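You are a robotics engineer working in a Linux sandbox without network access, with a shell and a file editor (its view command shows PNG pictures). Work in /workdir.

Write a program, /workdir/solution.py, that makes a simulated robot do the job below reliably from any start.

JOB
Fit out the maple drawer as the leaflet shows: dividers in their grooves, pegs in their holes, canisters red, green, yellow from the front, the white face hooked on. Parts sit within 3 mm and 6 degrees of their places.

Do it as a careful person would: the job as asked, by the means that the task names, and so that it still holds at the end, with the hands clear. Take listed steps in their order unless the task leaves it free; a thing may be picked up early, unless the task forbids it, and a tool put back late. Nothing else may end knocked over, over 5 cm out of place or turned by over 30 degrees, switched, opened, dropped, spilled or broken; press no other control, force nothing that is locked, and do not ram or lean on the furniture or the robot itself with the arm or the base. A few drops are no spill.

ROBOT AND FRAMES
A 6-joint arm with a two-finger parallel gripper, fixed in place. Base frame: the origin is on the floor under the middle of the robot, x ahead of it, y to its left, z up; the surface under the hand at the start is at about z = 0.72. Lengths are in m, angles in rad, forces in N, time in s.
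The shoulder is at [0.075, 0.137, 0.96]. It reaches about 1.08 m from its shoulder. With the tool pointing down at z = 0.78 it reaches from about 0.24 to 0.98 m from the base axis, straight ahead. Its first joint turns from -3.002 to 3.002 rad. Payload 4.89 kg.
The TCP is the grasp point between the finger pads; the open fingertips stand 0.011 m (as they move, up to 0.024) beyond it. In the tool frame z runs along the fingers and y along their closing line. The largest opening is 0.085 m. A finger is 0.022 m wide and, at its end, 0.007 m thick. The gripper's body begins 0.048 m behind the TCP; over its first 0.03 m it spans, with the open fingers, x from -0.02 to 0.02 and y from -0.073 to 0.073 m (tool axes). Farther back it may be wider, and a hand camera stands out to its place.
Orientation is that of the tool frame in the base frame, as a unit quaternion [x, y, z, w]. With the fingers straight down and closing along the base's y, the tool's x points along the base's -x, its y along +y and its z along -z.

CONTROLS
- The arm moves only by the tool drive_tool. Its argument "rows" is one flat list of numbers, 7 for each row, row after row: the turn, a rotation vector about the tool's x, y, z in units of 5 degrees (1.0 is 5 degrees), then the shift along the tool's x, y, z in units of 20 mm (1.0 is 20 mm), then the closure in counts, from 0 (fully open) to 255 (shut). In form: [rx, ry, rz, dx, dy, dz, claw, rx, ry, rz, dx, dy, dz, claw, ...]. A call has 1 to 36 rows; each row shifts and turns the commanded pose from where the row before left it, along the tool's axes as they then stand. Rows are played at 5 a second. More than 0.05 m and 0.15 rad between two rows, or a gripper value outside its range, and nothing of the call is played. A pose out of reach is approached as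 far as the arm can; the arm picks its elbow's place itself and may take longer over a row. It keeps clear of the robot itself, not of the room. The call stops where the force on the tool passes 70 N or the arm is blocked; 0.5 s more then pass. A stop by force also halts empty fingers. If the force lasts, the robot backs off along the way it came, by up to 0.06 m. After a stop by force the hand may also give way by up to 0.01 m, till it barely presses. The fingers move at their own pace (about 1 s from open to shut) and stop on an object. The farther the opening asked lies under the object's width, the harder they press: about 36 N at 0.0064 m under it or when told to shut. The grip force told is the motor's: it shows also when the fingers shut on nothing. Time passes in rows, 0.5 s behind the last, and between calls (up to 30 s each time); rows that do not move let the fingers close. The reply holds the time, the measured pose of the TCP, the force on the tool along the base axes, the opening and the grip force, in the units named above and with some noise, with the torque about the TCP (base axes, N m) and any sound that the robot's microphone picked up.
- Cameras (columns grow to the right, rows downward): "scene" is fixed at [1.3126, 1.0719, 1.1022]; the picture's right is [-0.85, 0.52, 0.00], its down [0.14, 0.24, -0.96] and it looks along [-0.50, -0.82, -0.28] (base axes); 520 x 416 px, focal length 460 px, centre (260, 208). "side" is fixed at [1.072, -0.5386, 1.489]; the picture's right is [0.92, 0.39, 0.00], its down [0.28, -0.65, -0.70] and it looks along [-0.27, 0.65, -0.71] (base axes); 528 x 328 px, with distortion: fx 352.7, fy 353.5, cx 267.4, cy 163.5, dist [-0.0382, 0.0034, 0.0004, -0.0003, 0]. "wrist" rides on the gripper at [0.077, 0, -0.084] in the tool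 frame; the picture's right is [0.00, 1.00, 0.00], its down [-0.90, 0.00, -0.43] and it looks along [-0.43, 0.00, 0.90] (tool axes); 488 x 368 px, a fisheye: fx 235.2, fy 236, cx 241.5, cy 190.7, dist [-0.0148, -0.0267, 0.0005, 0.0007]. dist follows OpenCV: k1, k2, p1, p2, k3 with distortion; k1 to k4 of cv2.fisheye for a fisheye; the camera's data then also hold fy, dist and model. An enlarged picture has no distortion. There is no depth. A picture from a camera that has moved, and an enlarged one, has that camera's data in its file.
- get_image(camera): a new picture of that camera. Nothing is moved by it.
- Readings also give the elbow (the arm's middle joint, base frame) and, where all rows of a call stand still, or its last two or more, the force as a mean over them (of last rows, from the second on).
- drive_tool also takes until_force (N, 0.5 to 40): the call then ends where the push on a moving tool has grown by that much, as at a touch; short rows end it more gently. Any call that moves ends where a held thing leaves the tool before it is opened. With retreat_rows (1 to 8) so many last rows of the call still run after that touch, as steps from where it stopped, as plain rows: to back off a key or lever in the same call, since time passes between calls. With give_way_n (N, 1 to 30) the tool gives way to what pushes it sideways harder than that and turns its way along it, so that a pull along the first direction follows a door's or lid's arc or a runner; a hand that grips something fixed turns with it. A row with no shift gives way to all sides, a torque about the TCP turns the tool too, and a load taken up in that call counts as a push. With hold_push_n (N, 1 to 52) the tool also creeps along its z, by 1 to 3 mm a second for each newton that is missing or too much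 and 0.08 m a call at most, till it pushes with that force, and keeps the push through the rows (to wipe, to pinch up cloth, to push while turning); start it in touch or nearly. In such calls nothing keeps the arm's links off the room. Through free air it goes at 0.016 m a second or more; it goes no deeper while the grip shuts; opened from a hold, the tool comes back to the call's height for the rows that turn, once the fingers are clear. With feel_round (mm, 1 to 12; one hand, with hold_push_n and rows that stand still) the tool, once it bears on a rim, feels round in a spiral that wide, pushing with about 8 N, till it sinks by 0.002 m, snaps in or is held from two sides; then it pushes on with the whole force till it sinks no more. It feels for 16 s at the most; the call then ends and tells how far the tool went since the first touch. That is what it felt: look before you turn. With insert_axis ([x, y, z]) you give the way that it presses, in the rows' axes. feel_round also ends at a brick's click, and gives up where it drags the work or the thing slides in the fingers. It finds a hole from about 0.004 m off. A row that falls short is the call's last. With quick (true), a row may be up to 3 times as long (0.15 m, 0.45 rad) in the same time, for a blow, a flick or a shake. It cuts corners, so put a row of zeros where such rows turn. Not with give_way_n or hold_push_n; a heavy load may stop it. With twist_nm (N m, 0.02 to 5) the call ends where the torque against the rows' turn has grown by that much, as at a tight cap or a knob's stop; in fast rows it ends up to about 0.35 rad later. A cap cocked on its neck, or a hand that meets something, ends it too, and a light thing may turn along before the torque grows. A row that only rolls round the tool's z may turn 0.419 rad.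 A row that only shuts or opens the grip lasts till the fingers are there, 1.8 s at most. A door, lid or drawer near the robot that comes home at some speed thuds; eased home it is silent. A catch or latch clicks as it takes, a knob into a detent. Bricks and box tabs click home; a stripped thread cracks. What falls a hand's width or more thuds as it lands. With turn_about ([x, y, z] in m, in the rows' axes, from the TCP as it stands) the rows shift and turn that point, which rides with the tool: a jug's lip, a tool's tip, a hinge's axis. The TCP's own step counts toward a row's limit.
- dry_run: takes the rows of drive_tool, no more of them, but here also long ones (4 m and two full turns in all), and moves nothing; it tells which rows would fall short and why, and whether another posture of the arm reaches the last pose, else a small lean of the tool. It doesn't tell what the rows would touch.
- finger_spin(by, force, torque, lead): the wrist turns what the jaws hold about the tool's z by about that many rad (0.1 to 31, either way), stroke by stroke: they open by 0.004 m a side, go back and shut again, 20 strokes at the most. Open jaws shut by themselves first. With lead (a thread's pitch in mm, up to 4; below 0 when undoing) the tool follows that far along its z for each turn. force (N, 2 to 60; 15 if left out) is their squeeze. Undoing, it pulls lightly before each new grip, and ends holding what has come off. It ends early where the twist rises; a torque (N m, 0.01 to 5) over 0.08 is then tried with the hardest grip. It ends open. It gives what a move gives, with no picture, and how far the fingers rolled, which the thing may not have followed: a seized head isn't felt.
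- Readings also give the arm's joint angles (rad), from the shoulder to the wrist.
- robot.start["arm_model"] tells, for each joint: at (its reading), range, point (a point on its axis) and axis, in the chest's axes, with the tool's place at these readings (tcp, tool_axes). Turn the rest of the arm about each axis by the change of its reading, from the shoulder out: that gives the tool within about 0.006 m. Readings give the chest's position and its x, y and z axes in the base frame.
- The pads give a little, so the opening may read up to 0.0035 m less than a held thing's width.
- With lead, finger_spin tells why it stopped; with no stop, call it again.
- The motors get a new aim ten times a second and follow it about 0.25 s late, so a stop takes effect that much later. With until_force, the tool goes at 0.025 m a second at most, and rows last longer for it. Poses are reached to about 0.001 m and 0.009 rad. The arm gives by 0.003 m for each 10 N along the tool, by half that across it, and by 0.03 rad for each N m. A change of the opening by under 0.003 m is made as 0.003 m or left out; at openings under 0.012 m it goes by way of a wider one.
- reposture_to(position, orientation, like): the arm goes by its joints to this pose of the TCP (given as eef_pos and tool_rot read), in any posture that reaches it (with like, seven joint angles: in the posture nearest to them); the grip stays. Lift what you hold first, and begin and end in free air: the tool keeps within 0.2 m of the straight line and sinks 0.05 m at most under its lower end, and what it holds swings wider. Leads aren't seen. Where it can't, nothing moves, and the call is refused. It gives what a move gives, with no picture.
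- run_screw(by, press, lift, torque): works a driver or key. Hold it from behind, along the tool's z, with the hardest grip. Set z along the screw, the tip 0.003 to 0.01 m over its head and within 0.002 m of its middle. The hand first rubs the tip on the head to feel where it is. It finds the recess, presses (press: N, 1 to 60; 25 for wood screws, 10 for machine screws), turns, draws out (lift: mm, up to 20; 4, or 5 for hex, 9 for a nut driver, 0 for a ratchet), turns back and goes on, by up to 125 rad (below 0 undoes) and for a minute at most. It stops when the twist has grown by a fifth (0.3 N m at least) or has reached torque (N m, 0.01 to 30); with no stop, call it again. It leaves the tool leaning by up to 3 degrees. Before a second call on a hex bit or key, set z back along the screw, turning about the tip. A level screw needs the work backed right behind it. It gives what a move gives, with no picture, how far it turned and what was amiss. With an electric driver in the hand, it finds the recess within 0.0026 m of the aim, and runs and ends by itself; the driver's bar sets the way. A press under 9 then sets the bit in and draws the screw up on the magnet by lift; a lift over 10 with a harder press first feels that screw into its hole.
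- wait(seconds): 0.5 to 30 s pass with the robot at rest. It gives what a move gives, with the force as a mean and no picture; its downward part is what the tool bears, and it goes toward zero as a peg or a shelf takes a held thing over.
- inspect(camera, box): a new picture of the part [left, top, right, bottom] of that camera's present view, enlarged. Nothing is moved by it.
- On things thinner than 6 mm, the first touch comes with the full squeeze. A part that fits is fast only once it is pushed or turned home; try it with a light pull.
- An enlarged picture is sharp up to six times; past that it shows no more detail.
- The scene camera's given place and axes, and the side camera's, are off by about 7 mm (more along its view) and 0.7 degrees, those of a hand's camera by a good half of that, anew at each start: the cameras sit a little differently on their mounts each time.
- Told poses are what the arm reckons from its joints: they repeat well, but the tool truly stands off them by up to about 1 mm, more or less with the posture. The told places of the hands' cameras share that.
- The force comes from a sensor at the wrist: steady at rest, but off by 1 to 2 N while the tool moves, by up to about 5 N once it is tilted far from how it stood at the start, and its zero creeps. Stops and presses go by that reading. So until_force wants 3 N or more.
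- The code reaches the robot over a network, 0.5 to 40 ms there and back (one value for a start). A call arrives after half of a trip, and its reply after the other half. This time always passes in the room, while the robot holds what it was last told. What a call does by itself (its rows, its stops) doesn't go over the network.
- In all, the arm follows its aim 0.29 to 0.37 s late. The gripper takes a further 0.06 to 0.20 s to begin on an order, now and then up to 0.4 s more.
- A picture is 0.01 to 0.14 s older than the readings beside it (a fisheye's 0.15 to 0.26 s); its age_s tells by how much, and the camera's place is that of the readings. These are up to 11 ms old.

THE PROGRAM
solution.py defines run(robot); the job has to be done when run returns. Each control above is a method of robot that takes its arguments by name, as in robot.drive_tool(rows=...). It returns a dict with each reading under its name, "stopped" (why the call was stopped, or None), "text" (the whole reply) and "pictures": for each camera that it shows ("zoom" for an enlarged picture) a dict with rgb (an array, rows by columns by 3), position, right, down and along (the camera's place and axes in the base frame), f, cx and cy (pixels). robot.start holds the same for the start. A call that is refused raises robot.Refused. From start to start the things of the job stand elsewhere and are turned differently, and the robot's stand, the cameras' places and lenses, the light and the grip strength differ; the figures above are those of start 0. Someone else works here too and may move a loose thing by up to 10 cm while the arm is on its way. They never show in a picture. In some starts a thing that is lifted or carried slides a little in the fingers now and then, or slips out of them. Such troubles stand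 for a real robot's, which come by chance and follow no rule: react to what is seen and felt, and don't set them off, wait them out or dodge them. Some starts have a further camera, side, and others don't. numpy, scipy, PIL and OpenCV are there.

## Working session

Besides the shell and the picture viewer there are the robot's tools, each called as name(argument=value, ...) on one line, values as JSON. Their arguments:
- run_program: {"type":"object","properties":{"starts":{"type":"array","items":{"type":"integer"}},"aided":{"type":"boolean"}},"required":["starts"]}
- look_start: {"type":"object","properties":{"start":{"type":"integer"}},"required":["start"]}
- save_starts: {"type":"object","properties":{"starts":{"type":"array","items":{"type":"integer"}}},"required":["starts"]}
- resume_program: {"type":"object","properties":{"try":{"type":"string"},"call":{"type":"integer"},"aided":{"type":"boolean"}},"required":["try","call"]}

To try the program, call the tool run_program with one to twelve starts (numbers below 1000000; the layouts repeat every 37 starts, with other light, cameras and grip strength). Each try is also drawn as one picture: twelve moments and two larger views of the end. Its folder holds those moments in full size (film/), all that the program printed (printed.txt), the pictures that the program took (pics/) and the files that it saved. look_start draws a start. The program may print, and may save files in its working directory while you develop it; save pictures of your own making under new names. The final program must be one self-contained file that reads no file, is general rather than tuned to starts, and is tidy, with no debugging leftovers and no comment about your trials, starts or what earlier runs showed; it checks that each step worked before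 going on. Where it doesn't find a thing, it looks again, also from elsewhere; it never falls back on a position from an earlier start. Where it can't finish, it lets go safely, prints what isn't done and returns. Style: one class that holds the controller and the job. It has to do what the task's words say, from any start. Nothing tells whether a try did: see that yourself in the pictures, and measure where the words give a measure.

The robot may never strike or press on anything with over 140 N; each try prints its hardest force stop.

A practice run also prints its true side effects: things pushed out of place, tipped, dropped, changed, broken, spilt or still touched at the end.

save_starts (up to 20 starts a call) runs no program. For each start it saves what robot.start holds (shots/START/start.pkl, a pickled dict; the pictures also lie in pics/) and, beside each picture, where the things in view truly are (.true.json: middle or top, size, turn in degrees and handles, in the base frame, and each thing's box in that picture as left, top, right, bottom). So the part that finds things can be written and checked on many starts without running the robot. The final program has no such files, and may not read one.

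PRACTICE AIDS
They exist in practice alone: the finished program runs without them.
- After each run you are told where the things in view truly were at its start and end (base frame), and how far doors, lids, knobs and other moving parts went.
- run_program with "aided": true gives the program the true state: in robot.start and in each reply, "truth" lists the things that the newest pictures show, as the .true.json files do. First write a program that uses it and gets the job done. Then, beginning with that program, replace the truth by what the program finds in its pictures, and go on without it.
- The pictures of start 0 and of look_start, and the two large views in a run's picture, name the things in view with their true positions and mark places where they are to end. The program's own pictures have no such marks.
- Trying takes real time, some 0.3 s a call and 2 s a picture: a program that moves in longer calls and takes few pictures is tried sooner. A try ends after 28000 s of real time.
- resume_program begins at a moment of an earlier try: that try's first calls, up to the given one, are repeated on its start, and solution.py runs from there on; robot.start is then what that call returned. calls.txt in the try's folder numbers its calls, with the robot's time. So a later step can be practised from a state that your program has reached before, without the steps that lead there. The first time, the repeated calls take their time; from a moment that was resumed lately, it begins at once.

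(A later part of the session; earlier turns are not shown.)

View /workdir/view/a.png

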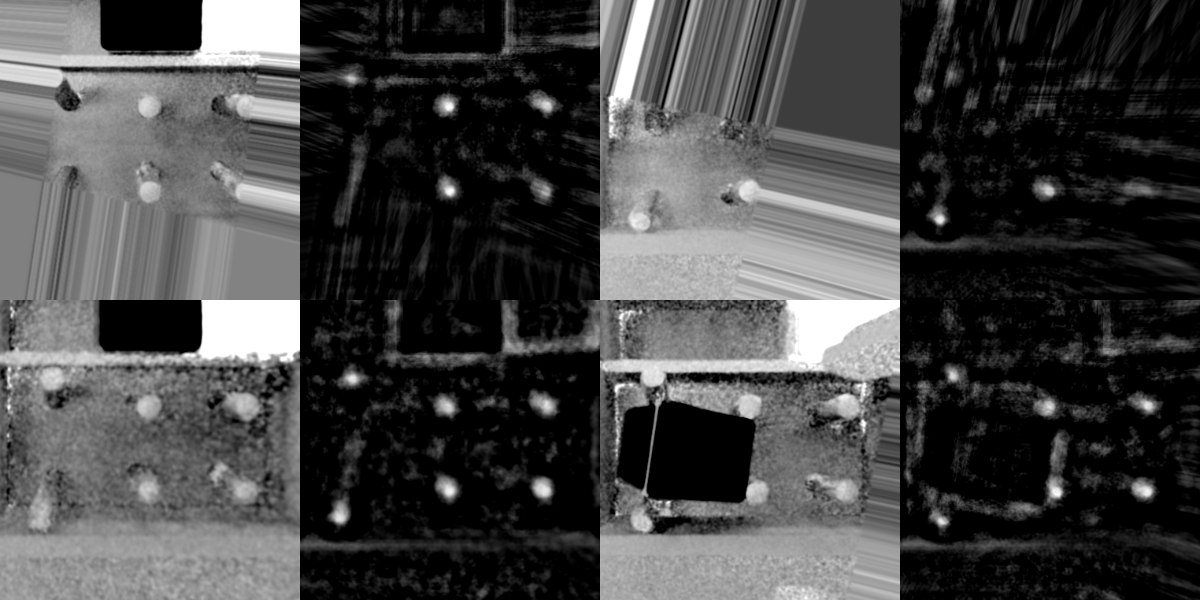

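```bash
cd /workdir && ls && wc -l src/*.py && diff -r src src_v10 | head -200
```

```text
build.py
cases.pkl
dev.py
devlib.py
dl.sh
dr_all.py
drawers.pkl
drops.py
e1.py
e2.py
e3.py
e4.py
e5.py
ed.py
efit.py
f2.py
f3.py
f4.py
fit_drawer.py
fit_rest.py
lay.py
layouts.pkl
lg.sh
lib0.py
mkD.sh
mock.py
mont.py
moved.py
ov.py
phys.py
pics
plan1.py
plan2.py
planD.py
planR.py
plan_test.py
pv.py
reach.py
runs
shots
solution.py
src
src_v1
src_v10
src_v2
src_v3
src_v4
src_v5
src_v6
src_v7
src_v8
src_v9
st.py
start0
t1.py
t10.py
t11.py
t12.py
t13.py
t14.py
t15.py
t16.py
t17.py
t18.py
t19.py
t2.py
t20.py
t21.py
t22.py
t23.py
t24.py
t25.py
t26.py
t27.py
t28.py
t29.py
t3.py
t30.py
t31.py
t32.py
t33.py
t34.py
t35.py
t36.py
t37.py
t38.py
t39.py
t4.py
t40.py
t41.py
t42.py
t5.py
t6.py
t7.py
t8.py
t9.py
tab.py
tab2.py
trace.py
view
   728 src/a_geometry.py
  1317 src/b_class.py
    88 src/z_dev.py
  2133 total
diff -r src/a_geometry.py src_v10/a_geometry.py
535,541d534
< def flips(model):
<     """The turns about its middle that leave a thing with about the same outline."""
<     centre, extents = frame(*middle_of(model)), np.ptp(model.cloud, axis=0)
<     return [centre @ rigid((0, 0, 0), axes) @ inv(centre) for axes in Rotation.create_group("O").as_matrix()
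<             if (abs(axes) @ extents / extents).max() < 1.35]
< 
< 
544,548c537,539
<     centre, extents = pose @ frame(*middle_of(model)), np.ptp(model.cloud, axis=0)
< 
<     def flipped(flip):
<         reaches = (2, 1.2, 0.7) if abs(abs(flip[:3, :3]) @ extents - extents).max() < 5 else (8, 5, 3, 2, 1.2, 0.7)
<         return fit(views, model, pose @ flip, (2 * reaches[0],) * 6, reaches, blockers, centre)
---
>     centre, extents = frame(*middle_of(model)), np.ptp(model.cloud, axis=0)
>     flips = [rigid((0, 0, 0), axes) for axes in Rotation.create_group("O").as_matrix()
>              if (abs(axes) @ extents / extents).max() < 1.35]
553c544,548
<     return max(map(flipped, flips(model)), key=support)
---
>     poses = [pose @ centre @ flip @ inv(centre) for flip in flips]
>     reaches = [(2, 1.2, 0.7) if abs(abs(flip[:3, :3]) @ extents - extents).max() < 5 else (8, 5, 3, 2, 1.2, 0.7)
>                for flip in flips]
>     return max((fit(views, model, flipped, (2 * reach[0],) * 6, reach, blockers, pose @ centre)
>                 for flipped, reach in zip(poses, reaches)), key=support)
606,607c601
<     blockers = as_blockers(plain + others)
<     fits = [fit_freely(views, model, pose, blockers) for pose in poses + guesses]
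---
>     fits = [fit_freely(views, model, pose, as_blockers(plain + others)) for pose in poses + guesses]
610,613d603
<     if model.colour == "white":
<         # White hardly stands out from a light table, so the telltales count as well.
<         best += [max(0, *(telltales_shown(views, model, found.pose @ flip, blockers) for flip in flips(model)))
<                  for found in fits]
diff -r src/b_class.py src_v10/b_class.py
53c53
<                                    pose=None, trail=[], fell=False, done=False)
---
>                                    pose=None, trail=[], done=False)
568d567
<         part.fell = True
909,915c908,912
<         middle, tools = carried(part.pose, middle_of(part.model)), []
<         length_way = max(part.size) * part.pose[:2, np.argmax(part.size)]
<         for spot in (middle[:2] + share * length_way for share in (0, 0.3, -0.3)):
<             top = solid[np.hypot(*(solid[:, :2] - spot).T) < 12, 2].max()
<             tools += [frame(*spot, top, toward, lean) @ frame(z=25, yaw=self.bearing(part.pose) - toward + yaw) @ DOWN
<                       for lean in (0, 15, 28, 40) for toward in range(0, 360 if lean else 1, 45)
<                       for yaw in (0, 30, -30, 60, -60, 90, -90, 135, -135)]
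---
>         middle = carried(part.pose, middle_of(part.model))
>         top = solid[np.hypot(*(solid[:, :2] - middle[:2]).T) < 12, 2].max()
>         tools = [frame(*middle[:2], top, toward, lean) @ frame(z=25, yaw=self.bearing(part.pose) - toward + yaw) @ DOWN
>                  for lean in (0, 15, 28) for toward in range(0, 360 if lean else 1, 45)
>                  for yaw in (0, 30, -30, 60, -60, 90, -90, 135, -135)]
1218c1215
<         for reach in (4.5, -6.5, 9.0, None):
---
>         for reach in (2.5, 3.5, 4.5, None):
1223c1220
<             self.glide([above @ frame(z=34.5 - max(height - 6, 0))], pace=8)
---
>             self.glide([above @ frame(z=36 - max(height - 6, 0))], pace=8)
1226c1223
<             self.drive([rest @ frame(share * reach) for share in (0, 1, -1, 0)], pace=1.2, still=2, until_force=18)
---
>             self.drive([rest @ frame(x) for x in (0, reach, -reach, 0)] + [shifted(rest, z=-3)], pace=1, still=2)
1248,1254d1244
<     def look_over(self, part):
<         """Checks that a part is still where it was put."""
<         self.view_from(carried(part.pose, (0, 0, part.size[2])), 170, heading(self.drawer), 5)
<         part.done = self.shows_in_place(part)
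<         if not part.done:
<             self.lose(part)
< 
1266,1267d1255
<         elif part.done:
<             self.look_over(part)
1289,1296d1276
<     def complete(self, part):
<         """Fits a part. If it fell, also mends what it may have knocked, and then tries again if need be."""
<         earlier = [other for other in self.pegs + self.canisters if other.done]
<         self.fit_part(part)
<         if part.fell and not all(map(self.fit_part, earlier)):
<             return False
<         return part.done or self.fit_part(part)
< 
1305c1285
<             if not part.done and not self.complete(part):
---
>             if not part.done and not self.fit_part(part):
diff -r src/z_dev.py src_v10/z_dev.py
4c4
< import pickle, time, traceback, warnings; warnings.simplefilter('ignore')
---
> import pickle, time, traceback
68c68
< for _n in ('survey', 'locate', 'take', 'put_in', 'sight', 'wiggle', 'level', 'fit_part', 'is_seated', 'let_go', 'make_room', 'drag', 'move_leaflet', 'find_strayed', 'study', 'set_down', 'settle_face', 'grip_deeper', 'search_drawer', 'search_leaflet', 'shows_in_place', 'check_place', 'look_over'):
---
> for _n in ('survey', 'locate', 'take', 'put_in', 'sight', 'wiggle', 'level', 'fit_part', 'is_seated', 'let_go', 'make_room', 'drag', 'move_leaflet', 'find_strayed', 'study', 'set_down', 'settle_face', 'grip_deeper', 'search_drawer', 'search_leaflet', 'shows_in_place', 'check_place'):
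79c79
<         job = DrawerFitter.__new__(DrawerFitter); vars(job).update(pickle.loads(__import__('zlib').decompress(__import__('base64').b64decode(RESUME[1])))); job.robot = spy; [vars(p).setdefault('fell', False) for p in job.parts]; spy.n = RESUME[0]; DrawerFitter.survey = lambda s: None
---
>         job = DrawerFitter.__new__(DrawerFitter); vars(job).update(pickle.loads(__import__('zlib').decompress(__import__('base64').b64decode(RESUME[1])))); job.robot = spy; spy.n = RESUME[0]; DrawerFitter.survey = lambda s: None
```

```bash
cd /workdir && cat src/b_class.py | sed -n 1,460p
```

```text
class DrawerFitter:
    """The robot's controller and the job."""

    LEAFLET_BOXES = ((((-2, -210, 0), (3, 210, 303)), frame(94, 0, 0, pitch=-30.4)),
                     (((-96, -170, 0), (60, 170, 4)), frame()),
                     (((-96, -115, 0), (-20, 115, 170)), frame()))
    DRAWER_BOXES = (((-112, -162, 0), (-100, 162, RIM)), ((100, -162, 0), (112, 162, RIM)),
                    ((-112, -162, 0), (112, -150, RIM)), ((-112, 150, 0), (112, 162, RIM)),
                    ((-100, -150, 0), (100, 42, FLOOR)), ((-100, 42, 0), (100, 150, BOARD)))
    HOLDER_BOXES = {"divider": (((-52, -96, 0), (52, 96, 6)),
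                                ((-52, -96, 0), (-39, 96, 20)), ((39, -96, 0), (52, 96, 20))),
                    "peg": (((-40, -78, 0), (40, 78, 16)),),
                    "face": (((-120, -30, -6), (120, 36, 20)),)}
    TABLE_BOX = ((-2000, -2000, -100), (2000, 2000, 0))

    def __init__(self, robot):
        self.robot = robot
        start = robot.start
        self.read(start)
        self.claw = 0.0
        chest = rigid(1000 * np.array(start["chest position"]), np.array(start["chest axes"]).T)
        arm = start["arm_model"]
        self.base = carried(chest, 1000 * np.array(arm["point"][0]))
        self.fisheye = start["pictures"]["wrist"]
        tool = rigid(self.tool[:3, 3], chest[:3, :3] @ np.array(arm["tool_axes"]).T)
        self.mount = inv(tool) @ self.camera_pose(self.fisheye)
        self.aim, self.readings = tool, 1
        self.lens, self.clarity = np.eye(4), 0.58
        self.drawer = self.leaflet = self.leaflet_home = None
        self.drawer_model, self.leaflet_model = drawer_shape(), leaflet_shape()
        self.holders = {}
        self.held = self.grasp = self.rest = None
        self.skews, self.ground = [], []
        self.random, self.setbacks = np.random.default_rng(0), 0
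        self.list_parts()

    def list_parts(self):
        """The parts in the leaflet's order.

        A part's place is its pose in the drawer, its slot the one in its holder,
        and its ledge one in which it can stand on the drawer's rim. Its twins are
        the turns that leave it the same, and its trail the poses it was last known in.
        """
        def part(name, kind, model, size, place, slot=None, ledge=None):
            body = ((-size[0] / 2, -size[1] / 2, 0), (size[0] / 2, size[1] / 2, size[2]))
            twins = [frame(yaw=yaw) for yaw in range(0, 360, {"peg": 30, "face": 360}.get(kind, 180))]
            if not len(model.telltales):
                twins += [twin @ frame(z=size[2], roll=180) for twin in twins]
            return SimpleNamespace(name=name, kind=kind, model=model, size=size, body=body, twins=twins, place=place,
                                   slot=slot, ledge=ledge, lift=20 if kind == "canister" else 35,
                                   pose=None, trail=[], fell=False, done=False)

        def divider(name, model, place, slot):
            length = np.ptp(model.cloud[:, 0])
            ledge = frame(0, -156, RIM) if length > 200 else frame(-106, -85, RIM, 90)
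            return part(name, "divider", model, (length, 8, 45), place, frame(0, 80 - 40 * slot, 6), ledge)

        notched = divider_shape(207, [(x, 45) for x in SHORT_GROOVES])
        plain, short, peg = divider_shape(207, []), divider_shape(122, [(0, 0)]), peg_shape()
        self.dividers = [
            divider("long notched divider", notched, frame(0, LONG_GROOVES[0], FLOOR), 1),
            divider("first plain divider", plain, frame(0, LONG_GROOVES[1], FLOOR), 0),
            divider("second plain divider", plain, frame(0, LONG_GROOVES[2], FLOOR), 2),
            divider("back short divider", short, frame(SHORT_GROOVES[0], -92.45, FLOOR, 90), 3),
            divider("front short divider", short, frame(SHORT_GROOVES[1], -92.45, FLOOR, 90), 4)]
        slots = [frame(x, y, 5.2) for x, y in product((-24, 24), (55, 0, -55))]
        self.pegs = [part(f"peg {number}", "peg", peg, (16, 16, 66), frame(x, y, BOARD - 11), slot)
                     for number, ((x, y), slot) in enumerate(zip(HOLES[::-1], slots), 1)]
        self.canisters = [part(f"{colour} canister", "canister", canister_shape(colour), (64, 52, 68),
                               frame(x, sum(LONG_GROOVES[1:]) / 2, FLOOR))
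                          for colour, x in CANISTER_PLACES.items()]
        self.face = part("white face", "face", face_shape(), (340, 18, 90), frame(121.3, 0, 2.5, -90),
                         ledge=frame(34, 0, RIM, -90))
        self.parts = self.dividers + self.pegs + self.canisters + [self.face]

    # ---------------------------------------------------------------- moving

    def read(self, reply):
        self.tool = rigid(1000 * np.array(reply["eef_pos"]), Rotation.from_quat(reply["tool_rot"]).as_matrix())
        self.force = np.array(reply.get("mean force", reply["contact_force"]))
        self.torque = np.array(reply["torque"])
        self.opening = 1000 * reply["gripper_width"]
        self.stopped = reply["stopped"]

    def play(self, rows, **options):
        """Plays rows. Tells whether they ran to their end, and raises if the held thing is gone."""
        for first in range(0, len(rows), 36):
            flat = [float(value) for row in rows[first:first + 36] for value in row]
            try:
                self.read(self.robot.drive_tool(rows=flat, **options))
            except self.robot.Refused as refusal:
                self.stopped = f"refused: {refusal}"
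            if self.stopped:
                self.aim, self.readings = self.tool, 0
            if self.held and ("left the tool" in (self.stopped or "") or self.opening < 4):
                part = self.held
                part.trail.append(self.pose_of(part))
                self.held = part.pose = None
                raise RuntimeError(f"the {part.name} slipped out of the fingers")
            if self.stopped:
                return False
        return True

    def drive(self, poses, pace=42.0, still=0, **options):
        """Moves through the poses in straight lines, by at most pace mm a row."""
        rows = []
        for pose in poses:
            distance, angle = apart(self.aim, pose)
            for step in between(self.aim, pose, max(1, int(np.ceil(max(distance / pace, angle / 7.5))))):
                change, self.aim = inv(self.aim) @ step, step
                turn = Rotation.from_matrix(change[:3, :3]).as_rotvec(degrees=True)
                rows.append([*turn / 5, *change[:3, 3] / 20, self.claw])
        return self.play(rows + [[0] * 6 + [self.claw]] * still, **options)

    def glide(self, poses, pace=42.0):
        """Moves to a pose in free air, where the readings tell what pose the arm is aiming at."""
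        if not self.drive(poses, pace, still=2):
            raise RuntimeError(f"the arm was stopped on its way ({self.stopped})")
        distance, angle = apart(self.aim, self.tool)
        self.readings = 1 if distance > 2 or angle > 1 else min(self.readings + 1, 5)
        self.aim = between(self.aim, self.tool, self.readings)[0]

    def press(self, force, rows, *poses):
        """Pushes along the fingers with that force: on the way through the poses, and then for so many rows."""
        if self.drive(poses, pace=2.5, still=rows, hold_push_n=force):
            self.aim = self.aim @ frame(z=(inv(self.aim) @ self.tool)[2, 3] + 0.45 * force)

    def aim_fingers(self, opening):
        self.claw = float(np.clip((85.3 - opening) / 0.335, 0, 255))

    def aimed_opening(self):
        return max(85.3 - 0.335 * self.claw, 0.0)

    def set_fingers(self, opening):
        self.aim_fingers(opening)
        self.play([[0] * 6 + [self.claw]])

    def things(self, but=None):
        """What is known to stand on the table besides the leaflet, as (box, pose)."""
        return self.loose_things(but) + self.fixtures()

    def loose_things(self, but):
        return [(part.body, part.pose) for part in self.parts
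                if part.pose is not None and part is not self.held and part is not but]

    def fixtures(self):
        found = [(box, pose) for kind, pose in self.holders.items() for box in self.HOLDER_BOXES[kind]]
        return found + [(box, self.drawer) for box in self.DRAWER_BOXES if self.drawer is not None]

    def obstacles(self, but=None):
        return self.things(but) + self.leaflet_obstacles() + [(self.TABLE_BOX, frame(z=TABLE))]

    def leaflet_obstacles(self):
        if self.leaflet is None:
            return []
        return [(box, self.leaflet @ pose) for box, pose in self.LEAFLET_BOXES]

    def load(self):
        return moved_beads(inv(self.grasp), box_beads(self.held.body))

    def sag(self):
        """How far the held part may have sunk by sliding or turning in the fingers."""
        if self.held in self.dividers[3:]:
            return 90.0
        return min(22 + 2.2 * abs(self.grasp[0, 3]) * (self.held.kind == "divider"), 70.0)

    def hand(self):
        """The hand and what it holds, as spheres in the tool frame."""
        if self.held:
            return np.r_[hand_beads(self.opening + 4), self.load()]
        return np.r_[hand_beads(self.aimed_opening()), hand_beads(self.opening)]

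    def room(self, tool, hand, obstacles, slack=0):
        """How much room the hand and the arm have at a pose, in mm; far below zero out of reach."""
        arm = arm_beads(self.base, tool, slack)
        if arm is None:
            return -1000.0
        low = arm[arm[:, 2] - arm[:, 3] < TABLE + 140] + (0, 0, 0, 12)
        return min(gap(arm, self.leaflet_obstacles()) - 8, gap(np.r_[moved_beads(tool, hand), low], obstacles))

    def bearing(self, pose):
        return float(np.degrees(np.arctan2(*(pose[:3, 3] - self.base)[1::-1])))

    def drawn_in(self, pose, distance):
        """The pose, moved toward the robot."""
        inward = self.base[:2] - pose[:2, 3]
        return shifted(pose, *distance * inward / np.linalg.norm(inward))

    def within_reach(self, pose):
        """The pose, drawn toward the robot as far as the arm needs it."""
        for distance in range(0, 400, 10):
            arm = arm_beads(self.base, self.drawn_in(pose, distance))
            if arm is not None and gap(arm, self.leaflet_obstacles()) > 25:
                return self.drawn_in(pose, distance)
        return pose

    def clear_check(self, start, goal):
        """A test of whether poses lead on from each other with room to spare, or as much as start and goal have.

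        With sag, there must also be room for the held thing to sink that far in the fingers.
        """
        hand, obstacles, load = self.hand(), self.obstacles(), self.held and self.load()
        slack = 1 + sum(arm_beads(self.base, start, less) is None for less in range(6))
        room = partial(self.room, hand=hand, obstacles=obstacles, slack=slack)
        needed = max(min(11.0, room(start), room(goal)) - 1, -5.0)
        at_first = min(needed, room(start) - 1)

        def is_clear(poses, sag=0):
            for one, other in zip(poses, poses[1:]):
                distance, angle = apart(one, other)
                for step in [one] + between(one, other, int(max(distance / 12, angle / 4)) + 1):
                    under_way = sag and min(np.hypot(*(step - end)[:2, 3]) for end in (start, goal)) > 15
                    if under_way and gap(moved_beads(shifted(step, z=-sag), load), obstacles) < 0:
                        return False
                    if room(step) < (at_first if np.linalg.norm((step - start)[:3, 3]) < 25 else needed):
                        return False
            return True

        return is_clear

    def route(self, start, goal):
        """Poses that lead from start to goal, clear of everything; None if none are found."""
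        def raised(pose, height):
            return self.within_reach(shifted(pose, z=max(height - pose[2, 3], 0)))

        def options():
            yield [goal]
            lowest = min(start[2, 3], goal[2, 3])
            for height in lowest + np.array([25, 45, 60, 70, 80, 90, 100, 115, 145, 190, 280]):
                first, last = raised(start, height), raised(goal, height)
                yield from ([first, goal], [last, goal], [first, last, goal])

        if arm_beads(self.base, goal, slack=1) is None:
            return None
        is_clear, sags = self.clear_check(start, goal), (self.sag(), 0) if self.held else (0,)
        path = next((poses for sag in sags for poses in options() if is_clear([start] + poses, sag)), None)
        return path or self.detour(start, goal, is_clear)

    def detour(self, start, goal, is_clear):
        """A way round that is found by growing paths from both ends, in steps drawn at random."""
        trees, random = ([[start]], [[goal]]), self.random
        for count in range(700):
            grown, other = trees[count % 2], trees[1 - count % 2]
            path = grown[int(len(grown) * np.sqrt(random.random()))]
            via = shifted(path[-1], *random.normal((0, 0, 0.8), 0.6) * random.uniform(10, 70))
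            upright = frame(*via[:3, 3], yaw=self.bearing(via) + random.uniform(-110, 110)) @ DOWN
            via = between(via, upright, random.integers(1, 7))[0] @ frame(yaw=random.normal(0, 15))
            if via[2, 3] > TABLE + 520 or not is_clear([via, path[-1]]):
                continue
            grown.append(path + [via])
            nearest = min(other, key=lambda poses: np.dot(apart(poses[-1], via), (1, 3)))
            if is_clear([via, nearest[-1]]):
                poses = (grown[-1] + nearest[::-1])[::1 - 2 * (count % 2)]
                return self.shortened(poses, is_clear)[1:]
        return None

    def shortened(self, poses, is_clear):
        """The path without the poses that it doesn't need."""
        if len(poses) < 3:
            return poses
        onward = next((k for k in range(len(poses) - 1, 1, -1) if is_clear([poses[0], poses[k]])), 1)
        return poses[:1] + self.shortened(poses[onward:], is_clear)

    def rise(self, height, pace=42.0):
        """Goes up by that much where there is room, drawing in a little if the arm needs it."""
        is_clear = self.clear_check(self.aim, self.aim)
        poses = (self.drawn_in(shifted(self.aim, z=height * share), height * share * inward)
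                 for share in (1, 0.5) for inward in (0, 0.25, 0.5, 1))
        self.glide([next((pose for pose in poses if is_clear([self.aim, pose])), self.aim)], pace)

    def travel(self, goal, by_way_of=()):
        shutting = not self.held and self.opening > self.aimed_opening() + 5
        if shutting and self.room(goal, self.hand(), self.obstacles()) < 11:
            self.set_fingers(self.aimed_opening())
        stops = [self.aim, *by_way_of, goal]
        legs = [self.route(one, other) for one, other in zip(stops, stops[1:])]
        path = sum(legs, []) if all(legs) else self.route(self.aim, goal)
        if path is None:
            raise RuntimeError("there is no clear way for the arm")
        self.glide(path)

    # --------------------------------------------------------------- looking

    @staticmethod
    def camera_pose(picture):
        axes = np.column_stack([picture["right"], picture["down"], picture["along"]])
        return rigid(1000 * np.array(picture["position"]), axes)

    def look(self, points):
        """An enlarged picture from the wrist that takes in these points."""
        eye = self.fisheye
        centre, size = np.array([eye["cx"], eye["cy"]]), np.array(eye["rgb"].shape[1::-1])
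        angles = np.linspace(1e-6, 1.4, 300)
        radii = eye["f"] * angles * (1 + eye["dist"][0] * angles ** 2 + eye["dist"][1] * angles ** 4)

        def bent(flat, source, target):
            length = np.linalg.norm(flat, axis=1, keepdims=True) + 1e-9
            return flat / length * np.interp(length, source, target)

        seen = carried(inv(self.tool @ self.mount @ self.lens), points)
        flat = np.clip(seen[:, :2] / np.maximum(seen[:, 2:], 10), -1.5, 1.5)
        low, high = flat.min(0), flat.max(0)
        wanted = bent(np.array(corners((low, high))), np.tan(angles), radii) + centre
        first, last = np.sort(wanted, 0)[1:3]
        for margin in range(0, 200, 3):
            box = np.array([np.clip(first - margin, 0, size - 24), np.clip(last + margin, 24, size)]).round()
            shown = bent(np.array(corners(box)) - centre, radii, np.tan(angles))
            middle, half = (shown.min(0) + shown.max(0)) / 2, np.ptp(shown, axis=0).max() / 2
            if (box[1] - box[0] >= 24).all() and (middle - half <= low).all() and (middle + half >= high).all():
                break
        picture = self.robot.inspect(camera="wrist", box=[int(side) for side in box.ravel()])["pictures"]["zoom"]
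        told = self.camera_pose(picture)
        self.tool = told @ inv(self.mount)
        return SimpleNamespace(
            image=cv2.GaussianBlur(picture["rgb"].astype(np.float32), (0, 0), 0.6), focal=picture["f"],
            centre=np.array([picture["cx"], picture["cy"]]) - 0.5, told=told, camera=told @ self.lens,
            tool=self.tool, opening=self.opening + (5 if self.held and self.held.kind != "peg" else 0))

    def look_round(self, pose, x, y, z):
        """A picture of a box that stands on this pose."""
        return self.look(carried(pose, corners(((-x, -y, 0), (x, y, z)))))

    def look_at(self, part, pose, margin):
        return self.look(carried(pose, corners(np.add(part.body, [[-margin], [margin]]))))

    def viewpoint(self, target, distance, yaw, tilt):
        """The tool's pose that has the camera at that distance from a point, and the fingers out of the way."""
        eye = self.mount[:3, 3] + distance * np.array([-np.sin(0.22), 0, np.cos(0.22)])
        turned = frame(yaw=yaw, pitch=-tilt) @ DOWN
        return shifted(turned, *(np.asarray(target) - carried(turned, eye)))

    def view_from(self, target, distance, yaw=0.0, tilt=0.0):
        if not self.held:
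            self.aim_fingers(85)
        self.travel(self.within_reach(self.viewpoint(target, distance, yaw, tilt)))

    def views_round(self, target, distance, look):
        """The pictures that look takes from the left of a point, from above it, from before it and from its right."""
        self.aim_fingers(85)
        hand, obstacles = self.hand(), self.obstacles()
        pivot, views = frame(*target, yaw=self.bearing(frame(*target))), []
        for yaw, tilt in ((65, 14), (-10, -16), (-10, 14), (-85, 14)):
            poses = (pivot @ frame(pitch=-lean) @ self.viewpoint((0, 0, 0), distance + back, yaw, tilt)
                     for back in (0, 50, 120) for lean in (0, -6, 6, -12, 12, -18, 18, 24, 30))
            paths = (self.route(self.aim, pose) for pose in poses if self.room(pose, hand, obstacles) > 25)
            path = next(filter(None, islice(paths, 4)), None)
            if path:
                self.glide(path)
                views.append(look())
        if len(views) < 2:
            raise RuntimeError("the camera can't be brought there")
        return views

    def blockers(self, seen):
        """What may hide parts of the thing that is looked at."""
        found = []
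        for part in self.parts:
            if part is not seen and (part.done or part is self.held or part is self.face and part.pose is not None):
                boxes = [part.body, *part.model.boxes]
                found.append((np.array(boxes) + [[-1.5], [1.5]], self.pose_of(part)))
        return found if seen is None else found + [(self.drawer_model.boxes, self.drawer)]

    def pose_of(self, part):
        return self.tool @ inv(self.grasp) if part is self.held else part.pose

    # ------------------------------------------------------------- the survey

    def survey(self):
        """Finds the drawer and the leaflet, and with the drawer, how the camera sits on the wrist."""
        self.drive([shifted(self.aim, z=max(0, TABLE + 460 - self.aim[2, 3]))])
        for x, y in ((640, 150), (640, -150), (560, 400), (480, 100)):
            self.travel(frame(x, y, TABLE + 540, pitch=12) @ DOWN)
            below = frame(x + 110, y, TABLE)
            view = self.look_round(below, 300, 330, 0)
            score, pose = scan(view, self.drawer_model, below, 240, 180)[0]
            found = fit([view], self.drawer_model, pose, (10, 10, 10, 0.5, 0.5, 2), reaches=(6, 4, 2, 1))
            if found.quality > 0.65:
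                break
        else:
            raise RuntimeError("the drawer was not found")
        self.drawer = frame(*pose[:2, 3], TABLE, heading(found.pose))
        views = [self.look_round(self.drawer, 130, 180, RIM)]
        self.leaflet = self.drawer @ frame(-330, -10)
        overview = self.look_at_leaflet()
        self.find_leaflet(overview)
        middle, ahead = carried(self.drawer, (0, 0, RIM)), heading(self.drawer)
        for distance, yaw, tilt in ((250, 80, -6), (230, 0, -14), (250, -80, -6)):
            self.view_from(middle, distance, ahead + yaw, tilt)
            views.append(self.look_round(self.drawer, 116, 166, RIM))
        self.calibrate(views)
        overview.camera = overview.told @ self.lens
        if not self.find_leaflet(overview):
            self.search_leaflet()
        self.ground += [carried(self.leaflet, (-60, 0, 0)), *carried(self.drawer, corners(self.DRAWER_BOXES[1]))]
        for part in (self.face, self.pegs[0], self.dividers[0]):
            self.locate(part)
        self.leaflet_home = self.leaflet

    def calibrate(self, views):
        marks, seen = np.array(corners(((-100, -150, BOARD), (100, 150, RIM)))), []
        for view in views:
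            pose = scan(view, self.drawer_model, self.drawer, 25, 3, count=1)[0][1]
            found = fit([view], self.drawer_model, pose, (8, 8, 8, 1, 1, 1), reaches=(8, 5, 3, 1.5, 0.7))
            if found.quality > 0.6:
                seen.append((view, carried(inv(view.camera) @ found.pose, marks)))
        if len(seen) < 3:
            raise RuntimeError("the drawer was not seen clearly")

        def misses(values):
            drawer = carried(self.drawer @ frame(*values[:2], yaw=values[2]), marks)
            errors = [carried(view.told @ twist(values[3:]), points) - drawer for view, points in seen]
            return np.r_[np.ravel(errors), values[3:] / np.repeat([4, 0.007], 3)]

        values = least_squares(misses, np.zeros(9), x_scale=[1] * 6 + [0.002] * 3).x
        for view in views:
            view.camera = view.told @ twist(values[3:])
        found = fit([view for view, _ in seen], self.drawer_model, self.drawer @ frame(*values[:2], yaw=values[2]),
                    (3, 3, 0.3, 0.03, 0.03, 0.5), reaches=(2, 1, 0.5, 0.5), lens_spread=(2, 2, 2, 0.2, 0.2, 0.2))
        if found.quality < 0.6:
            raise RuntimeError("the views of the drawer don't agree")
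        self.drawer, self.lens = found.pose, twist(values[3:]) @ found.lens

    def track_drawer(self):
        """Notes where the drawer shows from here: it is loose, and gives way to a push."""
        view = self.look(carried(self.tool, corners(((0, -115, 60), (150, 115, 60)))))
        found = fit([view], self.drawer_model, self.drawer, (2, 2, 0, 0, 0, 0.4), reaches=(3, 1.5, 0.7, 0.5),
                    blockers=self.blockers(None))
        if found.quality < self.clarity:
            before = self.drawer
            self.search_drawer()
            if apart(before, self.drawer)[0] < 2:
                self.clarity = found.quality - 0.08
            raise RuntimeError("the drawer had to be looked for again")
        self.note_drawer(found.pose)

    def search_drawer(self):
        def judge(view, found):
            fits = [fit([view], self.drawer_model, pose, (5, 5, 0, 0, 0, 2), reaches=(4, 2, 1, 0.5),
                        blockers=self.blockers(None)) for _, pose in found]
            best = max(fits, key=lambda item: item.quality)
            return best.pose if best.quality > 0.55 else None

        self.rise(60)
        pose = self.search(self.drawer_model, self.drawer, 130, 45, judge)
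        if pose is None:
            raise RuntimeError("the drawer was not found")
        self.note_drawer(pose)

    def note_drawer(self, pose):
        for part in self.parts:
            if part.done:
                part.pose = pose @ inv(self.drawer) @ part.pose
        self.drawer = pose

    def look_at_leaflet(self):
        outline = corners(((-150, -320, 0), (130, 320, 0))) + corners(((-110, -320, 265), (0, 320, 265)))
        return self.look(carried(self.leaflet, outline))
```

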